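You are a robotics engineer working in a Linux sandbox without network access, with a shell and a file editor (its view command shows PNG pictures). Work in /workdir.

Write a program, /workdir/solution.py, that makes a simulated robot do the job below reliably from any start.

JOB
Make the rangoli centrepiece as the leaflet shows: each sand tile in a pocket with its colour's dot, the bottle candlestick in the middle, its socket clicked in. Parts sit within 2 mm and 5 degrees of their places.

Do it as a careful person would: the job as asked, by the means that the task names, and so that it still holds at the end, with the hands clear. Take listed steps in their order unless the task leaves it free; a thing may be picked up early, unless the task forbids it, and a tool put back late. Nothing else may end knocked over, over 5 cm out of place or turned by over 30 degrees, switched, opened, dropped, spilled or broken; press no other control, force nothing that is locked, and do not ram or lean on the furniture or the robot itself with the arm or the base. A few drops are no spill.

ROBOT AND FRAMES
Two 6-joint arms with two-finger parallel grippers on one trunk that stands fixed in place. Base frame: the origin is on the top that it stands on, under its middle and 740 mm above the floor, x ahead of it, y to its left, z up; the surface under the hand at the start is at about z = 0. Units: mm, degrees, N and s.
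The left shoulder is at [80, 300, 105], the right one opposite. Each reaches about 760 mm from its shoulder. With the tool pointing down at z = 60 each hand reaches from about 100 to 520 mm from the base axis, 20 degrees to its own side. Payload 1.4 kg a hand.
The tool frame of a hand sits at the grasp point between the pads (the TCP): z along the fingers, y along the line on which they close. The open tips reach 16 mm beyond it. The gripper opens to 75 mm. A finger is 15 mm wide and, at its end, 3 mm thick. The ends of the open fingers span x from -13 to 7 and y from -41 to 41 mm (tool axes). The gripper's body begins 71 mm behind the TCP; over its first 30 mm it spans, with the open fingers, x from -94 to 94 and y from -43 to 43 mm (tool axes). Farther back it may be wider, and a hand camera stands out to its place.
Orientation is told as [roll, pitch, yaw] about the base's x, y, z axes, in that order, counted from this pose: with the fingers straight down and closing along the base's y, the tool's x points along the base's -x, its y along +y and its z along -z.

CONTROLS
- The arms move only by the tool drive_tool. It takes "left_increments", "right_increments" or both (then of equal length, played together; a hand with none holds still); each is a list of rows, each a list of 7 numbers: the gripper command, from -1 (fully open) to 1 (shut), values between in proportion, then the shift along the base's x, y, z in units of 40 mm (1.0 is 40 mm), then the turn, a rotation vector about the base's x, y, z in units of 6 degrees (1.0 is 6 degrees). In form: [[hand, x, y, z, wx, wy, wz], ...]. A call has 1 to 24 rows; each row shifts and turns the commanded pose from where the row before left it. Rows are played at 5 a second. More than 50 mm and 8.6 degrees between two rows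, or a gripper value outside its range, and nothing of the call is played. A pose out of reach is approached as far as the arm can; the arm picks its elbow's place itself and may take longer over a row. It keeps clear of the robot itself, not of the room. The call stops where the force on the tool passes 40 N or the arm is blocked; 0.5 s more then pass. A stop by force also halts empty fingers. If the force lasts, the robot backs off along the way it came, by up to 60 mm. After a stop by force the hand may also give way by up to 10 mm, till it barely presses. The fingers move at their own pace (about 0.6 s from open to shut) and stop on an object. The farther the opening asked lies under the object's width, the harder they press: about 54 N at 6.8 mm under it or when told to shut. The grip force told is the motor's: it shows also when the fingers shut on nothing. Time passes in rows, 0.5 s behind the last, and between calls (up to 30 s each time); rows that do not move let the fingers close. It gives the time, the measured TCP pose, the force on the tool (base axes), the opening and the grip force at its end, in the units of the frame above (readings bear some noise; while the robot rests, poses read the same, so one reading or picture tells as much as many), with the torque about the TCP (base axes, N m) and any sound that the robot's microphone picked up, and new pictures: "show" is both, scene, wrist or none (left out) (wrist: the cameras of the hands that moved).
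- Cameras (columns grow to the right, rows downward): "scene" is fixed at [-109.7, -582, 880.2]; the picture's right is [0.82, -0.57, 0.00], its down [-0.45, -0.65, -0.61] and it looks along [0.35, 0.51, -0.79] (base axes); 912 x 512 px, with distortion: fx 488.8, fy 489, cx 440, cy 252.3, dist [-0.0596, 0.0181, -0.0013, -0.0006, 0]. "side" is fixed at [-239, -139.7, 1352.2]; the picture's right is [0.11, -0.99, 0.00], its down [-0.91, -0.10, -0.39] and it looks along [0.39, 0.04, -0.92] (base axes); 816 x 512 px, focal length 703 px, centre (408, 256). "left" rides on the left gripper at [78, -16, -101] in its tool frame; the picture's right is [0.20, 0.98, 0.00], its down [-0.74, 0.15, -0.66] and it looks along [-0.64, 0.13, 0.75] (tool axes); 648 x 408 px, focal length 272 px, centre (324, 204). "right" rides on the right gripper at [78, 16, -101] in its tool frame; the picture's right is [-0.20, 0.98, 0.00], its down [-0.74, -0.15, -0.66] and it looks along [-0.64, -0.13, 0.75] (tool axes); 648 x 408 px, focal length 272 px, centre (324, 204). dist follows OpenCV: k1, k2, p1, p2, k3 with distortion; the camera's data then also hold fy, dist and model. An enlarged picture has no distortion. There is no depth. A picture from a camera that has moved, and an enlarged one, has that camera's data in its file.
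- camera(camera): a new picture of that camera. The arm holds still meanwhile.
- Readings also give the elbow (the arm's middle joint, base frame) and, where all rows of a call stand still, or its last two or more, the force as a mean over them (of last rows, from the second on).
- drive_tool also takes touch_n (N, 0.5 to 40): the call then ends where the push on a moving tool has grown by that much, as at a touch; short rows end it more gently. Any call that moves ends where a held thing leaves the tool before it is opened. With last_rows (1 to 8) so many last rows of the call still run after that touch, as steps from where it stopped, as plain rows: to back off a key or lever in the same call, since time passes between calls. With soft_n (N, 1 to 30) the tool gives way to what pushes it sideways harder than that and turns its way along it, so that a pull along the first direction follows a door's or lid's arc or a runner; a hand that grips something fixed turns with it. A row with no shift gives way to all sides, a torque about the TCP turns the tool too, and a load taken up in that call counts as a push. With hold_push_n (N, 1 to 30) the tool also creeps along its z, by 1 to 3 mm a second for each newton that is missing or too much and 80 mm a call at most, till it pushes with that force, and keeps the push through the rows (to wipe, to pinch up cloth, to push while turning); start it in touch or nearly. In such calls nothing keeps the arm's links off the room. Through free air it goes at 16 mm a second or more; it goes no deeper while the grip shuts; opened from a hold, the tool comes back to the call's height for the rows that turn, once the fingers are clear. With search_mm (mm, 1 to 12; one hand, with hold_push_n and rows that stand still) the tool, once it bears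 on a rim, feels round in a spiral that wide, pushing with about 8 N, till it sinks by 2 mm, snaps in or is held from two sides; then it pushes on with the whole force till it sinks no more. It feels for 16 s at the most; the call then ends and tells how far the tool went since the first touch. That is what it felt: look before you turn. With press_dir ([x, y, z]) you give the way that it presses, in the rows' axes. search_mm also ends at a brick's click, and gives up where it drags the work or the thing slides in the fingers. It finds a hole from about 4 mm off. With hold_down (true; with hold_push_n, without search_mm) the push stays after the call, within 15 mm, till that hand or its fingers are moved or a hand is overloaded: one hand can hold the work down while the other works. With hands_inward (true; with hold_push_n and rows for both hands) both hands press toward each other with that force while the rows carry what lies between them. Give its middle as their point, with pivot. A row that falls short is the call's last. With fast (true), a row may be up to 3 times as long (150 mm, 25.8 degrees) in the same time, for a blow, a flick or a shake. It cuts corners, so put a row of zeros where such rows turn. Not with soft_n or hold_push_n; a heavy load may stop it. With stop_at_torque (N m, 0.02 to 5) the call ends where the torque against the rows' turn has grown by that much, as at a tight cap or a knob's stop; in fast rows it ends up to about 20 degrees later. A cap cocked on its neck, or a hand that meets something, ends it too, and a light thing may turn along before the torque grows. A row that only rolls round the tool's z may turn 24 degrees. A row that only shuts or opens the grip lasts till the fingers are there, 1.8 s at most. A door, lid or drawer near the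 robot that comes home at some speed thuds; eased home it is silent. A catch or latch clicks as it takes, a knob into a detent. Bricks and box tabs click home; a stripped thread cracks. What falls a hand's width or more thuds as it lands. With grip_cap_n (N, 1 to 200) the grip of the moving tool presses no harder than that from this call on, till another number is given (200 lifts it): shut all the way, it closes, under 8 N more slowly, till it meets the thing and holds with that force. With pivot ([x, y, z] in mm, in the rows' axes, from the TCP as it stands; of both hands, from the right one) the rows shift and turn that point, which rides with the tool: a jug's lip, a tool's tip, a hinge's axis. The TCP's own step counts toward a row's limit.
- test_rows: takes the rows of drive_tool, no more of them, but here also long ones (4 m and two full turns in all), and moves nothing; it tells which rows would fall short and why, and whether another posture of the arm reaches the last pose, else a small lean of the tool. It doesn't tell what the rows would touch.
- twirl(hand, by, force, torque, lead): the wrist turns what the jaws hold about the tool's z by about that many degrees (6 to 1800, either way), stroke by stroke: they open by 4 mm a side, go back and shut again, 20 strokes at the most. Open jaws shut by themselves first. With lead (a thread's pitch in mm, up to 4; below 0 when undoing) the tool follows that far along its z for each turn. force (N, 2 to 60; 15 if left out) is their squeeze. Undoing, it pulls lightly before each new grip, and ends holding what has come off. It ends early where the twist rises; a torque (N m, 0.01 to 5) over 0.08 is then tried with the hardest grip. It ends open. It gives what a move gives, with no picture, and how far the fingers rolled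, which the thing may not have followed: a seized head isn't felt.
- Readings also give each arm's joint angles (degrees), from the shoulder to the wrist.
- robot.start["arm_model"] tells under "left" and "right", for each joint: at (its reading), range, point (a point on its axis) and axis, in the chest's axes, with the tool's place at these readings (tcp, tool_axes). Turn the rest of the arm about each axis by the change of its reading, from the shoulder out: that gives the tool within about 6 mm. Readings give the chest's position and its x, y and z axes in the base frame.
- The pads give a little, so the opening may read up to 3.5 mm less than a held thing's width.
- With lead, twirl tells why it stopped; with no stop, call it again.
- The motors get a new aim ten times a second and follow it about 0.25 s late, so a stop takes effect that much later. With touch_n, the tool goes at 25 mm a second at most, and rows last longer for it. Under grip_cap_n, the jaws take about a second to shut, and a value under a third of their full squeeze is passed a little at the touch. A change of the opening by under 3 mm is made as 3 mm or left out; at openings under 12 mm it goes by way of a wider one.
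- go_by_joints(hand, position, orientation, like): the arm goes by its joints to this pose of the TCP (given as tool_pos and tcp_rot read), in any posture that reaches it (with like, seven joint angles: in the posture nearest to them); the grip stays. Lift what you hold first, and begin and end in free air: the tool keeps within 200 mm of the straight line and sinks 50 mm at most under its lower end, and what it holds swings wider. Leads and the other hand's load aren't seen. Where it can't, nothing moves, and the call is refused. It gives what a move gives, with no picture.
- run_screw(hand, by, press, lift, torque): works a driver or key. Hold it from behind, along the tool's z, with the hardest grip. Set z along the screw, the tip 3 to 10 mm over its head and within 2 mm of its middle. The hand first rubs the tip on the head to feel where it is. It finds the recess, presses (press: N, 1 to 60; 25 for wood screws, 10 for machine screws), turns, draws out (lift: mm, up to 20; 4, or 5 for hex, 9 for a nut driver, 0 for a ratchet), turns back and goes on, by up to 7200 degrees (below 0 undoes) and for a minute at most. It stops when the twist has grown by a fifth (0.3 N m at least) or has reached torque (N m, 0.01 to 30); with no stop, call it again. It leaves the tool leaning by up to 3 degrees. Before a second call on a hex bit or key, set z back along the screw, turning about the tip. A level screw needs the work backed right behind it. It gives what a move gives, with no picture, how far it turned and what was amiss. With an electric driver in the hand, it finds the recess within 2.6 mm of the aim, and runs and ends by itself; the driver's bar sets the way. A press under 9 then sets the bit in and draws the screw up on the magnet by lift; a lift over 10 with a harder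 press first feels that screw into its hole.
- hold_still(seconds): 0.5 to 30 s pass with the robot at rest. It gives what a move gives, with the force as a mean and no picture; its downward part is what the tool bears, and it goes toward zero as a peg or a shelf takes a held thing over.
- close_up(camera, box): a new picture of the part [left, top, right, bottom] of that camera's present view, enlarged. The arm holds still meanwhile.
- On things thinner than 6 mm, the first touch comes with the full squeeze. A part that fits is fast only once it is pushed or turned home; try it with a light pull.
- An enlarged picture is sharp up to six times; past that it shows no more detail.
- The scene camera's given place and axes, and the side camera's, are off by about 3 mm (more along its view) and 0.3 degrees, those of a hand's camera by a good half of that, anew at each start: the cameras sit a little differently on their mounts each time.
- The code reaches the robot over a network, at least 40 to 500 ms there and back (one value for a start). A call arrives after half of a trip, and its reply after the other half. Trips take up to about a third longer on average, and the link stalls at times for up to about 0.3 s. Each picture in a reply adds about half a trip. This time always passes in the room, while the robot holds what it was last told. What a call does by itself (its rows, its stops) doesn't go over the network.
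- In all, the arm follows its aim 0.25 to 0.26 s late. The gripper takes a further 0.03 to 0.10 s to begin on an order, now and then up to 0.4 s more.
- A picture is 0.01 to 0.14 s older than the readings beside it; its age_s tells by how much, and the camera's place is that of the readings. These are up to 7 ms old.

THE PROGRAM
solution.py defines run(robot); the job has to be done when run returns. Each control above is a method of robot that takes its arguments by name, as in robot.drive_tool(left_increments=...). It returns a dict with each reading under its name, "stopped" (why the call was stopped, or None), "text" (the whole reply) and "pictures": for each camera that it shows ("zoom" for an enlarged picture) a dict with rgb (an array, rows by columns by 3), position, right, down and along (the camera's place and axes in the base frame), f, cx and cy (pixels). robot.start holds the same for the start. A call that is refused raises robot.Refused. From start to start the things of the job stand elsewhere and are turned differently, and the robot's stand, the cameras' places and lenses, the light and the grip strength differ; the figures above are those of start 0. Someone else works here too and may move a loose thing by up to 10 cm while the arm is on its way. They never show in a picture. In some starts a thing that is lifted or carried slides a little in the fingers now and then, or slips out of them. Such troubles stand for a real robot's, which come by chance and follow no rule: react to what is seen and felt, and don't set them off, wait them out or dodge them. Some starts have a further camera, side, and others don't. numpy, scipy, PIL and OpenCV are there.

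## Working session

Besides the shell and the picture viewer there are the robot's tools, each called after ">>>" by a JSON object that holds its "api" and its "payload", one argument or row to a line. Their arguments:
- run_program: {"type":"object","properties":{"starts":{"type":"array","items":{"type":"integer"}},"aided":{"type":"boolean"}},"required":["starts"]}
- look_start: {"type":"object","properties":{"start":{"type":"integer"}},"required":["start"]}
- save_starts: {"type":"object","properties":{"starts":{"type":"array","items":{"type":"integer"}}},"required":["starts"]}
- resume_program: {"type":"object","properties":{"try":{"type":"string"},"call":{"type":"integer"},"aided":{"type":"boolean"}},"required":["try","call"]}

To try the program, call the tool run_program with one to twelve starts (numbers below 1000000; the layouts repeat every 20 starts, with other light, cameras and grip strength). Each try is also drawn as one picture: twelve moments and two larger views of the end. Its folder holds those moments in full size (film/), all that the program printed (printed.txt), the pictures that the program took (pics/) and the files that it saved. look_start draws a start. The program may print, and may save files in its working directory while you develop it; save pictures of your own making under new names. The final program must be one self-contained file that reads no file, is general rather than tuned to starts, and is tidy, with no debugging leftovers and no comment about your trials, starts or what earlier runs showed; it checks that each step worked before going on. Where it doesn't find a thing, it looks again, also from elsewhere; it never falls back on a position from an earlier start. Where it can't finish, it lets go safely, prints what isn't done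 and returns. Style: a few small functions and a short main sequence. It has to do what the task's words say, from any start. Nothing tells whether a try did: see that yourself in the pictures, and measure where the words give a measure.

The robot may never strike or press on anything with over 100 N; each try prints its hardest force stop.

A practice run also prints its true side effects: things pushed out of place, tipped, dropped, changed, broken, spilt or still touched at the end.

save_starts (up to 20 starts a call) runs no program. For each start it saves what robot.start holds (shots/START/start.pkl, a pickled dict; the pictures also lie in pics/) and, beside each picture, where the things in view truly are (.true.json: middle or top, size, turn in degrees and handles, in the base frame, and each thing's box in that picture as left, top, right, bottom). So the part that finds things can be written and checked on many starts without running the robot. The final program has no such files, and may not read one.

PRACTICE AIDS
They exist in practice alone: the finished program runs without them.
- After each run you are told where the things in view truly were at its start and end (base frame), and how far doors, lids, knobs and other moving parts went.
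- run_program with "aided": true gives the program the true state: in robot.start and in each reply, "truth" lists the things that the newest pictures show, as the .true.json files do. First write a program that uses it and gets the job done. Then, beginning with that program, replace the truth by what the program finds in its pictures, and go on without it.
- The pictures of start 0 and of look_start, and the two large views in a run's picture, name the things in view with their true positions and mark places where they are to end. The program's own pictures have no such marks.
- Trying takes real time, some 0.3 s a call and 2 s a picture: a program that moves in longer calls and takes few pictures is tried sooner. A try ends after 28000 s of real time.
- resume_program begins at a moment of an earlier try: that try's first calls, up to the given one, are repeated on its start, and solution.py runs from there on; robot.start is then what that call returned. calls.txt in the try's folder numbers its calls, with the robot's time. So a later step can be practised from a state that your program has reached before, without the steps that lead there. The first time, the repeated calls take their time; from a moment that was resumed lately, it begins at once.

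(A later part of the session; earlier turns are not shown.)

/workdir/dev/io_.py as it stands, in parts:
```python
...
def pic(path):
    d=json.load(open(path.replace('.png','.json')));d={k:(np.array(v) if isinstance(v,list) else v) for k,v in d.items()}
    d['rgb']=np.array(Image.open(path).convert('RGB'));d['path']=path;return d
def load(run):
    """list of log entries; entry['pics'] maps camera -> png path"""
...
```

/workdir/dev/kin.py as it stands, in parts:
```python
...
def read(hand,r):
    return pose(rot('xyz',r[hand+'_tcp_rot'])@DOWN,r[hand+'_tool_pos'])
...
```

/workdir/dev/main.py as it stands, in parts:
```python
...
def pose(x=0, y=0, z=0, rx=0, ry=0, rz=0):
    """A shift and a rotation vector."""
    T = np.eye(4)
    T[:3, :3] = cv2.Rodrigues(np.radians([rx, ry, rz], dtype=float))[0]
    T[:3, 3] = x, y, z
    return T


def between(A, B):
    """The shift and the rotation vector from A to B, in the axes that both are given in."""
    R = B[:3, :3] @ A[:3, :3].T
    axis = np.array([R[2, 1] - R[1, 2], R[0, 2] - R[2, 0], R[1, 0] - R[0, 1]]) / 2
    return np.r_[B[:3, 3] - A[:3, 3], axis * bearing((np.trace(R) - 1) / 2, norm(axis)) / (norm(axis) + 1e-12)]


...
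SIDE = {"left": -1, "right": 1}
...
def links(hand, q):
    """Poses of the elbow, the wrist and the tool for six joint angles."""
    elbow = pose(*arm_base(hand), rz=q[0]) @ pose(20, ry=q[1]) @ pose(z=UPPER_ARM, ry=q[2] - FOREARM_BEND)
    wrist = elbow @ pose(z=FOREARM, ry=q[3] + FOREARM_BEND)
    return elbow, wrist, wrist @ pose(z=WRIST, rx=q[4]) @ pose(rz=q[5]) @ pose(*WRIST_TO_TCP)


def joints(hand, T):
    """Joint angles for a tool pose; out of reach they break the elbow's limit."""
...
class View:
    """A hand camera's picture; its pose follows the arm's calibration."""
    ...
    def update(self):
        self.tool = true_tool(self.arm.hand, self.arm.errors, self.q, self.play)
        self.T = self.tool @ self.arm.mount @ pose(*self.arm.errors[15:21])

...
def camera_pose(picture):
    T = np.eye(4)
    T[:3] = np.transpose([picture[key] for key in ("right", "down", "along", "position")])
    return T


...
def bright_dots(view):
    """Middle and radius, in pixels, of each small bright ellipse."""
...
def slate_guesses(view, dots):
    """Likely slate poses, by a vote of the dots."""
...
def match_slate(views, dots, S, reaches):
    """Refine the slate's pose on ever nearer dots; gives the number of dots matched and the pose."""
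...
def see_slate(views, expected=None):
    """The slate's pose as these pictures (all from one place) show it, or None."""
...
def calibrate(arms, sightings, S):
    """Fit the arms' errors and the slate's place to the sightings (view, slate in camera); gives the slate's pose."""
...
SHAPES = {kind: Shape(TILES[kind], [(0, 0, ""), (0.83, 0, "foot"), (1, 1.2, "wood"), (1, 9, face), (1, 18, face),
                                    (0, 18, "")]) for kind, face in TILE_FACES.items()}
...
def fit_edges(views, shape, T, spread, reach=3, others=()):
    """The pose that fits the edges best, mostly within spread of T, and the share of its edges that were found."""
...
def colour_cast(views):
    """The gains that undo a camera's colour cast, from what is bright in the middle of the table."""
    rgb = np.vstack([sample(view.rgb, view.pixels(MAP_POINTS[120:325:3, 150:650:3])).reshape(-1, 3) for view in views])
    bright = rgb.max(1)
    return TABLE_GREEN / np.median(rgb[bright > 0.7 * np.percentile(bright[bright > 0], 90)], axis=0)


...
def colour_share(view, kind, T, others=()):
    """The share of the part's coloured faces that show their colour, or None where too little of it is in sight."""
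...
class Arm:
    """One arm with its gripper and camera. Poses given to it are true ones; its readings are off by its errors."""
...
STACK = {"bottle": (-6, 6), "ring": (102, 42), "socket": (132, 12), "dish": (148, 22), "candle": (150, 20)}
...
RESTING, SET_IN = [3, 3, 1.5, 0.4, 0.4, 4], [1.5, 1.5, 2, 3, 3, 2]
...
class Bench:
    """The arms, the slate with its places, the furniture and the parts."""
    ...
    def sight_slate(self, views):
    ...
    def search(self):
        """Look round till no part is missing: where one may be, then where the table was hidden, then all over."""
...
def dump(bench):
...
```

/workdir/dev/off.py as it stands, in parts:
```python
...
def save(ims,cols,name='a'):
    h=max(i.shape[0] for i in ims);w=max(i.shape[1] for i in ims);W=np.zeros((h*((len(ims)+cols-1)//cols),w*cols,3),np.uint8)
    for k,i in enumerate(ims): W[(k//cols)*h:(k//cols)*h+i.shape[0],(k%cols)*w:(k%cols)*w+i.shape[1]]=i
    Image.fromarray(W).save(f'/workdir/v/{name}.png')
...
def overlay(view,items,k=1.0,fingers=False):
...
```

```bash
cd /workdir/dev; cat p4_find.py; cat p6_plan.py
```

```text
# ---------------------------------------------------------------- finding parts by their colours

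TABLE_GREEN = np.array([160, 185, 157])
# The colours whose blobs give a part away, the big parts first.
KEYS = [("bottle", "red"), ("bottle", "red yellow brass"), ("dish", "white"), ("ring", "orange"),
        *[(kind, kind.split()[0]) for kind in TILES], ("candle", "cream white"), ("socket", "brass")]


def tints(rgb):
    r, g, b = np.moveaxis(rgb, -1, 0)
    brightness = np.maximum(np.maximum(r, g), b) + 1
    return (2 * g - r - b) / brightness, (r - b) / brightness, brightness


def colour_bits(rgb, slack=0):
    """For each pixel, one bit for each colour that it may have."""
    green, warm, bright = tints(rgb.astype(np.float32))
    return sum(((green > a - slack) & (green < b + slack) & (warm > c - slack) & (warm < d + slack)
                & (bright > e * (1 - 4 * slack)) & (bright < f * (1 + slack))).astype(np.uint16) << k
               for k, (a, b, c, d, e, f) in enumerate(COLOURS.values()))


def colour_cast(views):
    """The gains that undo a camera's colour cast, from what is bright in the middle of the table."""
    rgb = np.vstack([sample(view.rgb, view.pixels(MAP_POINTS[120:325:3, 150:650:3])).reshape(-1, 3) for view in views])
    bright = rgb.max(1)
    return TABLE_GREEN / np.median(rgb[bright > 0.7 * np.percentile(bright[bright > 0], 90)], axis=0)


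def balanced(view):
    """The picture with the table's green brought to the standard."""
    rgb = cv2.GaussianBlur(view.rgb.astype(np.float32), (0, 0), 0.7)
    green, warm, bright = tints(rgb * view.arm.cast)
    table = (green > 0.15) & (warm < 0.35) & (warm < green) & (bright > 95)
    if table.sum() > 1000:
        view.arm.gain = TABLE_GREEN / np.median(rgb[table], axis=0)
    return rgb * view.arm.gain


def outline_of(pixels):
    """The convex outline of the pixels, its area and its middle."""
    hull = cv2.convexHull(np.float32(pixels))
    m = cv2.moments(hull)
    return hull, m["m00"], np.array([m["m10"], m["m01"]]) / (m["m00"] + 1e-9)


def blobs(view, colours):
    mask = cv2.morphologyEx(view.mask(colours), cv2.MORPH_CLOSE, np.ones((5, 5) if " " in colours else (1, 1)))
    contours = cv2.findContours(cv2.morphologyEx(mask, cv2.MORPH_OPEN, np.ones((3, 3))), cv2.RETR_EXTERNAL,
                                cv2.CHAIN_APPROX_SIMPLE)[0]
    return [outline_of(np.vstack([c[:, 0] + nudge for nudge in product((-0.4, 0.4), repeat=2)])) for c in contours]


def lay_on_blob(view, kind, colours, T, blob):
    """Slide a part, resting as T, under a blob; gives how well their outlines agree and the pose."""
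    hull, area, middle = blob
    T, shape = T.copy(), SHAPES[kind]
    height = T[2, 3] + T[2, 2] * shape.height / 2
    T[:2, 3] = view.ground(middle, height)[:2] - T[:2, 2] * shape.height / 2
    for _ in range(3):
        points = shape.patch(T, view.T[:3, 3], colours)
        model, size, centre = outline_of(view.pixels(points)) if len(points) else (None, 0, None)
        if not 0.4 < size / area < 2.5:
            return 0, T
        T[:3, 3] += view.ground(middle, height) - view.ground(centre, height)
    shared = cv2.intersectConvexConvex(hull, model + np.float32(middle - centre))[0]
    return shared / (area + size - shared), T


def rest_poses(kind):
    return [pose(rz=turn) for turn in range(0, {"petal": 360, "diamond": 180}.get(kind.split()[-1], 1), 12)]


def colour_share(view, kind, T, others=()):
    """The share of the part's coloured faces that show their colour, or None where too little of it is in sight."""
    shape, eye = SHAPES[kind], view.T[:3, 3]
    telling = shape.bits & ~bits_of("wood shade")
    faces = shape.facing(T, eye) & (telling > 0)[:, None]
    points = apply(T, (shape.corners[:-1] + shape.corners[1:] + shape.next[:-1] + shape.next[1:])[faces] / 4)
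    weight = np.abs(((eye - points) * (shape.normals[faces] @ T[:3, :3].T)).sum(1))
    clear = in_sight(view, points, [(shape, T), *others])
    if weight[clear].sum() <= 0.5 * weight.sum():
        return None
    x, y = view.pixels(points[clear]).round().astype(int).T
    return np.average(view.colours[y, x] & telling[faces.nonzero()[0]][clear] > 0, weights=weight[clear])


def sightings_of(view, kind, colours, floor):
    """Where the blobs of these colours may be such a part, each with a score up to 1."""
    for blob in blobs(view, colours):
        place = view.ground(blob[2], SHAPES[kind].height / 3)
        if 80 < blob[1] / view.scale(place) ** 2 < 7000 and floor(place) is not None:
            fits = [lay_on_blob(view, kind, colours, pose(z=floor(place)) @ rest, blob) for rest in rest_poses(kind)]
            agreement, T = max(fits, key=lambda fit: fit[0])
            score = np.sqrt(agreement * (colour_share(view, kind, T) or 0)) if agreement > 0.55 else 0
            if score > 0.62:
                yield SimpleNamespace(kind=kind, T=T, score=score, view=view, spot=blob[2], place=None)


def explains(part, sight):
    """Whether what was sighted is just this part again."""
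    outline = outline_of(sight.view.pixels(corners_of(part.kind, part.T)))[0]
    inside = cv2.pointPolygonTest(outline, tuple(sight.spot), True)
    return inside > -2 or norm((middle_of(part) - middle_of(sight))[:2]) < 22


def confirm(sight, views, others):
    """Refine a sighted part's pose; gives how well all pictures that should show it bear it out, up to 1."""
    shape, shares = SHAPES[sight.kind], {view: colour_share(view, sight.kind, sight.T, others) for view in views}
    shown = sorted((view for view in views if shares[view] is not None), key=lambda view: -shares[view])
    if not shown:
        return 0
    sight.T = fit_edges(shown[:3], shape, sight.T, [4, 4, 0.1, 0.05, 0.05, 4], 3 + shape.height / 25, others)[0]
    better = shown[:(len(shown) * 2 + 2) // 3]
    detail = sum(view.scale(sight.T[:3, 3]) for view in better)
    return np.mean([colour_share(view, sight.kind, sight.T, others) or 0 for view in better]) * min(1, detail) ** 0.5


def middle_of(part):
    return apply(part.T, [0, 0, SHAPES[part.kind].height / 2])


# ---------------------------------------------------------------- a map of heights over the table

CELL, MAP_CORNER, MAP_SIZE = 2, np.array([-200, -800]), np.array([480, 800])
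MAP_POINTS = np.insert(np.moveaxis(np.indices(MAP_SIZE), 0, -1) * CELL + MAP_CORNER, 2, 0, axis=-1).astype(np.float32)
# Length and width of each tray, and its holder rings. The tall side with the label is the far one.
TRAYS = [(296, 259, []), (237, 220, [(-1.5, 3), (62.5, -56)])]
TRAY_FLOOR, TRAY_RIM, TRAY_WALL = 6, 12, 42


def cells(points):
    return tuple(np.clip(((points[..., :2] - MAP_CORNER) / CELL + 0.5).astype(int), 0, MAP_SIZE - 1).T)


def height_map(solids):
    """The height of the solids over each cell; what they overhang counts as filled."""
    slices = [apply(T, np.vstack(rings)) for shape, T in solids for rings in zip(shape.corners, shape.corners[1:])]
    heights = np.zeros(MAP_SIZE, np.float32)
    for points in sorted(slices, key=lambda points: points[:, 2].max()):
        outline = cv2.convexHull(np.column_stack(cells(points)[::-1]).astype(np.int32))
        cv2.fillConvexPoly(heights, outline, float(points[:, 2].max()))
    return heights


def disc(size):
    return cv2.getStructuringElement(cv2.MORPH_ELLIPSE, (size, size))


def convex(mask):
    """The cells within the convex outline of these."""
    filled = np.zeros(MAP_SIZE, np.uint8)
    return cv2.fillConvexPoly(filled, cv2.convexHull(cv2.findNonZero(mask)), 1) if mask.any() else filled


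def circle(x, y, radius):
    return np.array(CIRCLE) * radius + [x, y]


def rectangle(x0, x1, y0, y1):
    return [(x0, y0), (x1, y0), (x1, y1), (x0, y1)]


def ever_seen(views, colour):
    """The cells where some picture shows this colour on the table."""
    seen = np.zeros(MAP_SIZE, np.uint8)
    for view in views:
        seen |= sample(cv2.erode(view.mask(colour), None), view.pixels(MAP_POINTS))
    return seen


def find_tray(green, length, width):
    """The place of a rectangle of this size with the table's green round it; its far wall hides the green there."""
    best = []
    for turn in range(-35, 36):
        x, y, _ = np.moveaxis(apply(pose(rz=-turn), MAP_POINTS[:221, :221] - MAP_POINTS[110, 110]), -1, 0)
        outside = np.maximum(np.abs(x) - length / 2, np.abs(y) - width / 2) - 1.5
        pattern = np.tanh(outside / 2) * (np.abs(outside) < 10) * (x < length / 2)
        fit = cv2.filter2D(green.astype(np.float32), -1, pattern)
        best.append((fit.max(), *MAP_POINTS.reshape(-1, 3)[fit.argmax()], turn))
    return pose(*max(best)[1:4], rz=max(best)[4])


def furniture(green, views):
    """The trays and the robot's own feet, as solids."""
    solids = [(prism(circle(0, 0, 65), 600), pose())]
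    for hand in SIDE:
        feet = prism(circle(0, 0, 52), 150), prism(rectangle(-40, 40, -105, 105), 12)
        solids += [(shape, pose(*arm_base(hand)[:2])) for shape in feet]
    for length, width, holders in TRAYS:
        x, y, T = length / 2, width / 2, find_tray(green, length, width)
        wall, middle = prism(rectangle(-2, 2, -y, y), TRAY_WALL), T @ pose(x - 2)
        near = sorted(views, key=lambda view: norm(view.T[:3, 3] - middle[:3, 3]))[:12]
        solids += [(prism(rectangle(-x, x, -y, y), TRAY_FLOOR), T),
                   (wall, fit_edges(near, wall, middle, [2, 1, 0.05, 0.02, 0.02, 0.5], 6)[0]),
                   (prism(rectangle(-2, 2, -y, y), TRAY_RIM), T @ pose(2 - x))]
        solids += [(prism(rectangle(-x, x, -2, 2), TRAY_RIM), T @ pose(0, side * (y - 2))) for side in (-1, 1)]
        solids += [(prism(circle(0, 0, 15), 18), T @ pose(*at)) for at in holders]
    return solids


def leaflet_heights(views, bare):
    """The leaflet leans back from its lower edge, which is where white begins on cells never seen bare."""
    paper = ever_seen(views, "white") & ~bare & (np.abs(MAP_POINTS[..., 0] - 550) < 130)
    paper = convex(cv2.morphologyEx(paper, cv2.MORPH_OPEN, np.ones((15, 35))))
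    return np.minimum(np.maximum.accumulate(paper).cumsum(0) * CELL * 2.1, 300)


class Room:
    """The heights, bare and with ever wider margins round them."""

    def __init__(self, heights):
        self.layers = [heights.astype(np.float32)]
        for size, rise in ((3, 0.5), (7, 6.5), (9, 8), (21, 12)):
            self.layers.append(cv2.dilate(self.layers[-1], disc(size)) + rise)

    def crowding(self, points):
        """How many of the points strike something, and a price for coming near."""
        at = cells(points)
        hits, *near = ((points[:, 2] < layer[at]).sum() for layer in self.layers)
        return hits, 25 * (near[0] > 0) + np.sqrt(near) @ [3, 1, 0.3, 0.03]


# ---------------------------------------------------------------- choosing how to move a part

STANDOFF, LIFT = pose(z=-35), 18


def grasps(width, height, depth=11.5, turns=(0,), centre=0, along=(0,), price=0, exact=True):
    """Tool poses in the part's axes; the pads meet the part at this height, so far beyond the TCP."""
    return [SimpleNamespace(width=width, opening=min(width + 14, 75), price=price + abs(pitch) / 20, exact=exact,
                            T=pose(centre, rz=turn) @ pose(x, 0, height + 3 * abs(sin(pitch)), ry=-pitch)
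                            @ FINGERS_DOWN @ pose(-1, 0, -depth))
            for turn, x, pitch in product(turns, along, (-28, -20, -10, 0, 10, 20, 28, 35, 45))]


def rough_grasps(outline, centre, turns):
    """Grasps from any side, under which a tile turns in the fingers; they serve to fetch one out of a tight spot."""
    widths = [2 * np.abs((np.array(outline) - [centre, 0]) @ [-sin(turn), cos(turn)]).max() for turn in turns]
    return [way for turn, width in zip(turns, widths)
            for way in grasps(width, 13, turns=(turn,), centre=centre, along=(-3, 3), price=10, exact=False)]


GRASPS = {
    "petal": grasps(30, 13, turns=(0, 180), centre=6) + grasps(30, 17.5, turns=(0, 180), centre=6, price=8)
    + grasps(55.6, 13, turns=(90, -90), price=8) + rough_grasps(PETAL, 3, range(0, 360, 8)),
    "diamond": grasps(24, 13, price=0.5) + grasps(20.6, 13, turns=(31, -31)) + grasps(39.6, 13, turns=(90,), price=4)
    + grasps(20.6, 13, turns=(31, -31), along=(-7, 7), price=4)
    + grasps(20.6, 17.5, turns=(31, -31), along=(-7, 0, 7), price=9) + rough_grasps(DIAMOND, 0, range(0, 180, 6)),
    "ring": grasps(46, 7.5) + grasps(46, 11.5, price=9), "dish": grasps(56, 7.5) + grasps(56, 11.5, price=9),
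    "bottle": grasps(27, 134, 4), "socket": grasps(26, 28, 10), "candle": grasps(20, 55, 7)}
# The turns about its upright axis under which a part looks the same.
ALIKE = {"petal": [0], "diamond": [0, 180], **{kind: range(0, 360, 15) for kind in PROFILES}}


def form_of(kind):
    return kind.split()[-1]


def price_of(arm, way, T, room, then):
    """How awkward a grasp is at a part's pose T, on the way there and after the shift that follows; inf if barred."""
    tool = T @ way.T
    if leeway(joints(arm.hand, tool)) < -2:
        return np.inf
    price = way.price + 10 * sum(norm(between(tool, tried)) < 12 for tried in arm.tried)
    body = grasp_points(arm.hand, round(way.opening), round(way.width))
    for P in (tool, tool @ STANDOFF, then @ tool):
        q = arm.angles(P, 1)
        hits, near = arm.crowding(q, room, body) if leeway(q) > 2 else (1, 0)
        if hits > 0:
            return np.inf
        price += near / 4 + 2 / leeway(q) + abs(q[5]) / 600
    return price


def holds(arm, kind, T, room, rise, among=None):
    """For each grasp that works on a part at T and above it: its least price, and the part's pose turned to suit."""
    ways, turned = GRASPS[form_of(kind)], [T @ pose(rz=turn) for turn in ALIKE[form_of(kind)]]
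    best = {k: min(((price_of(arm, ways[k], U, room, pose(z=rise)), U) for U in turned), key=lambda hold: hold[0])
            for k in among or [k for k, way in enumerate(ways) if way.exact]}
    return {k: hold for k, hold in best.items() if hold[0] < np.inf}


def moves(arm, part, takes, place, sets):
    """The ways to bring a part to a place with one grasp."""
    return [SimpleNamespace(price=takes[k][0] + sets[k][0], arm=arm, part=part, place=place, start=takes[k][1],
                            goal=sets[k][1], index=k, grasp=GRASPS[form_of(part.kind)][k])
            for k in takes.keys() & sets.keys()]
```

```bash
cd /workdir/dev; cat > t67.py <<'E'
from off import *
import pickle
R='/workdir/runs/034_start901/pics/'
def P(n): return pic(R+n+'.png')
names=sorted((os.path.basename(f)[:-4] for f in glob.glob(R+'*.png')),key=lambda n:int(n.split('_')[0]))
st=pickle.load(open('/workdir/shots/901/start.pkl','rb'))
A={h:Arm(SimpleNamespace(start=st),h) for h in SIDE}
V={}
for n in names:
    k=int(n.split('_')[0]);c=n.split('_')[1]
    if k==0 or k>700: continue
    p=P(n)
    h=c if c in SIDE else None
    if h is None:
        # the hand of a zoom: the one whose camera it is
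        h=p.get('camera') or p.get('of')
    if h not in SIDE:
        h=min(SIDE,key=lambda h:abs((links(h,joints(h,camera_pose(p)@inv(A[h].mount)))[2]@A[h].mount-camera_pose(p))).sum())
    V[k]=View(A[h],p)
for h in A: A[h].cast=A[h].gain=colour_cast([v for k,v in V.items() if k<60 and v.arm is A[h]])
b=Bench(list(A.values()))
sg=b.sight_slate([v for k,v in V.items() if k<=126])
b.slate=calibrate(b.arms,sg,b.slate)
for v in V.values(): v.update()
print(between(np.eye(4),b.slate))
for k in (592,612,629,646,663,676):
    S=see_slate([V[k]],b.slate)
    print(k,None if S is None else between(b.slate,S))
v=V[676];dots=[np.vstack([bright_dots(v),[-99,-99,1]])]
print(match_slate([v],dots,b.slate,(3,2,1,.5,.4))[0])
for g in slate_guesses(v,dots[0]):
    c,S=match_slate([v],dots,g,(5,4,3,2,1,.5));print(c,between(b.slate,S))
S=see_slate([v],b.slate)
ims=[]
for s in (b.slate,S):
    if s is None: continue
    goal=s@pose(z=150)
    V[677].width=V[676].width=35
    others=[(SHAPES[k],b.slate@pose(z=z)) for k,(z,_) in STACK.items() if k!='candle']
    T,share=fit_edges([V[677]],SHAPES['candle'],goal,SET_IN,5,others)
    print(between(goal,T),share,colour_share(v,'candle',goal,others))
    ims+=[overlay(v,[(SHAPES['candle'],goal)]+others),overlay(V[677],[(SHAPES['candle'],goal)])]
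save(ims,2)
pickle.dump((b.slate,{h:A[h].errors for h in A}),open('c901.pkl','wb'))
E
python t67.py
```

```text
cal 30 3.1 [18.6, 18.8, 22.9, 27.7]Traceback (most recent call last):
  File "/workdir/dev/t67.py", line 23, in <module>
    b.slate=calibrate(b.arms,sg,b.slate)
            ~~~~~~~~~^^^^^^^^^^^^^^^^^^^
  File "/workdir/dev/main.py", line 301, in calibrate
    raise Trouble("the slate has not stood still")
main.Trouble: the slate has not stood still
```

```bash
cd /workdir/dev; sed -n 60,70p /workdir/runs/034_start901/calls.txt | cut -c1-200; cat /workdir/runs/034_start901/pics/063_zoom.json
```

```text
60 163.0 s close_up
61 170.8 s drive_tool
62 176.4 s drive_tool
63 177.5 s drive_tool
64 177.8 s close_up
65 186.9 s drive_tool
66 190.4 s drive_tool
67 192.3 s drive_tool
68 192.7 s close_up
69 199.3 s drive_tool
70 202.0 s drive_tool
{"position": [231.4, -21.6, 361.7], "right": [-0.9536, 0.2969, -0.0507], "down": [0.2769, 0.9305, 0.24], "along": [0.1185, 0.2148, -0.9695], "f": 530.3, "cx": 341.6, "cy": 398.4, "age_s": 0.019}
```

```bash
cd /workdir/dev; python - <<'E'
s=open('t67.py').read()
a=s.index("    if h is None:");b=s.index("    V[k]=View")
s=s[:a]+"""    if h is None:
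        if k<=126: h='left' if (k<=73 or 99<=k<=110) else 'right'
        else: h=last
    last=h
"""+s[b:]
open('t67.py','w').write(s)
E
python t67.py
```

```text
cal 30 2.2 [1.7, 1.7, 1.9, 5.7]
[ 243.38 -112.32   20.      0.      0.     -3.3 ]
592 [-0.43  0.07  0.11 -0.04  0.05  0.09]
612 [-0.4   0.3   0.04 -0.03  0.03  0.09]
629 None
646 [-0.57 -0.12  0.05 -0.04  0.05  0.1 ]
663 None
676 [ 2.02 -4.64 -1.96  3.77  0.8   2.86]
8
8 [ 1.76 -4.08 -1.95  3.41 -1.19 62.53]
8 [ 2.32 -5.4  -1.91  4.44 -1.32 63.24]
0 [-21.15 -12.73  26.89   0.     0.     3.3 ]
0 [ 26.36  15.42 -32.86   0.     0.     5.3 ]
[-0.78 -0.35 -2.34 -1.18  1.5   0.22] 0.7909090909090909 0.9837951977613671
[ 0.5  -0.29  1.   -1.64  1.26  0.05] 0.21008403361344538 0.23242329600360626
```

View /workdir/v/a.png

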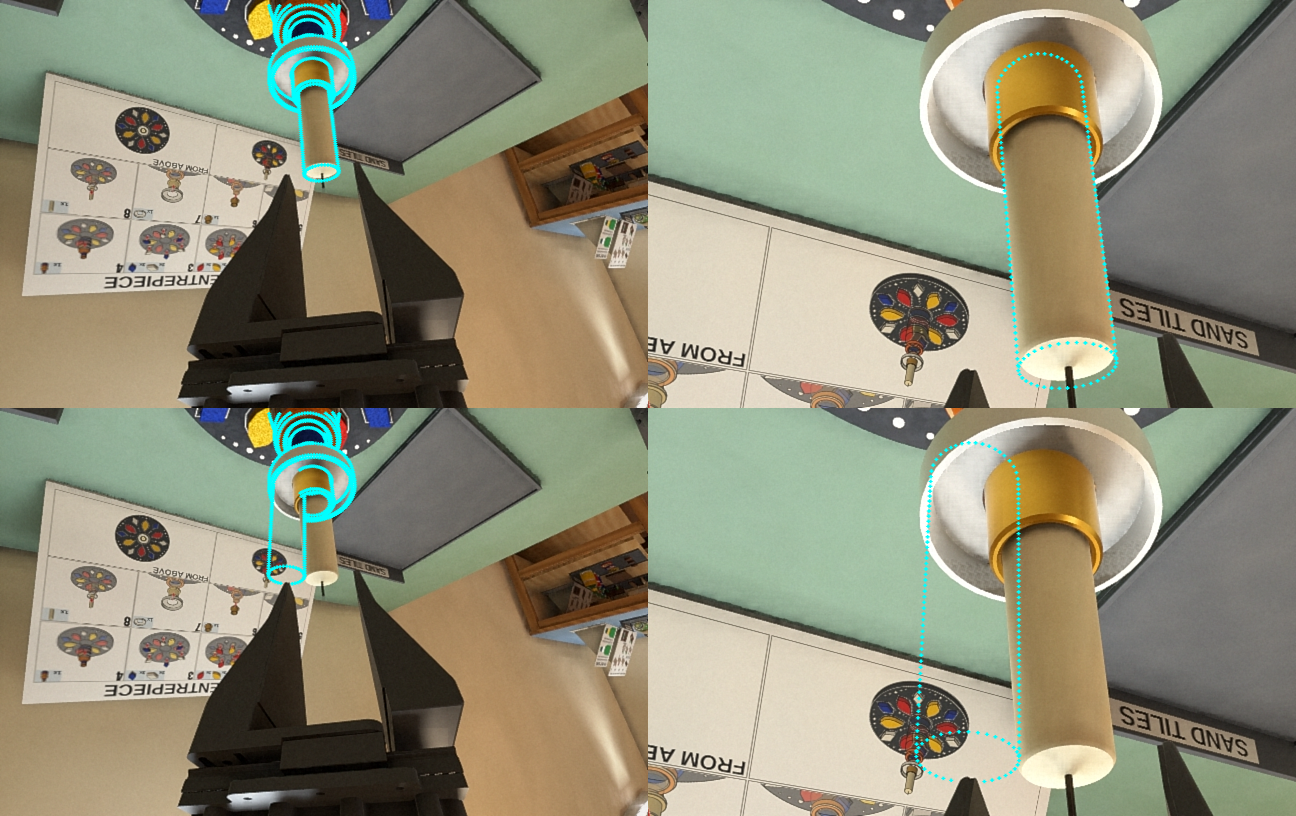

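```bash
cd /workdir/dev; python - <<'E'
import glob,re,numpy as np
rows=[];seat=[]
for f in sorted(glob.glob('/workdir/runs/0[23]*/notes.txt')):
    kind=None
    for l in open(f):
        if 'MOVE' in l: kind=l.split('MOVE')[1].split()[0:2]
        m=re.search(r'  slate \[(.*?)\]',l)
        if m: rows.append(([float(x) for x in m.group(1).split(',')],f,kind))
A=np.array([r[0] for r in rows]);t=np.hypot(A[:,3],A[:,4]);print(len(A),np.percentile(t,[50,90,99,99.9,100]))
for i in np.argsort(-t)[:15]: print(rows[i])
print(np.percentile(np.abs(A),[50,90,99,100],axis=0))
E
```

```text
734 [0.08944272 0.16021854 0.39266884 1.6495113  4.11895618]
([0.41, -4.12, -2.51, 3.67, -1.87, 2.62], '/workdir/runs/027_start2007/notes.txt', ['bottle', 'right'])
([0.43, -0.89, 0.81, -0.21, 0.72, -0.03], '/workdir/runs/030_start2002/notes.txt', ['socket', 'right'])
([1.08, -0.47, 0.32, 0.44, 0.48, 0.3], '/workdir/runs/028_start2030/notes.txt', ['dish', 'right'])
([0.99, -0.3, 0.4, 0.41, 0.35, 0.28], '/workdir/runs/030_start2050/notes.txt', ['dish', 'right'])
([1.06, 0.27, -0.95, -0.36, 0.27, -0.39], '/workdir/runs/026_start30/notes.txt', ['dish', 'left'])
([0.03, 0.24, 0.0, -0.3, -0.33, -0.41], '/workdir/runs/027_start2011/notes.txt', ['dish', 'right'])
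([0.5, -0.91, -0.26, 0.41, 0.17, 0.25], '/workdir/runs/032_start2002/notes.txt', ['dish', 'right'])
([-0.32, -0.23, -0.19, -0.34, 0.22, -0.32], '/workdir/runs/028_start2013/notes.txt', ['dish', 'left'])
([-0.8, -0.4, -0.32, -0.14, 0.34, 0.11], '/workdir/runs/027_start2007/notes.txt', ['red', 'petal'])
([0.17, -0.07, -0.05, 0.34, 0.03, 0.18], '/workdir/runs/027_start2007/notes.txt', ['socket', 'right'])
([-0.84, -0.49, 0.47, -0.22, 0.22, -0.01], '/workdir/runs/027_start2007/notes.txt', ['yellow', 'petal'])
([1.3, 0.18, -0.08, 0.25, -0.13, -0.05], '/workdir/runs/026_start1079/notes.txt', ['dish', 'right'])
([0.36, -0.69, -0.16, 0.21, -0.16, 0.09], '/workdir/runs/026_start1047/notes.txt', ['dish', 'right'])
([-0.15, -0.95, -0.19, -0.24, -0.09, -0.12], '/workdir/runs/026_start30/notes.txt', ['ring', 'right'])
([1.56, 0.67, -0.44, 0.2, -0.14, 0.19], '/workdir/runs/030_start30/notes.txt', ['yellow', 'petal'])
[[ 0.66    0.435   0.26    0.05    0.05    0.1   ]
 [ 1.45    1.097   0.6     0.13    0.13    0.22  ]
 [ 2.1334  1.8304  0.9801  0.2835  0.22    0.3767]
 [ 8.58   12.72    6.48    3.67    1.87    2.62  ]]
```

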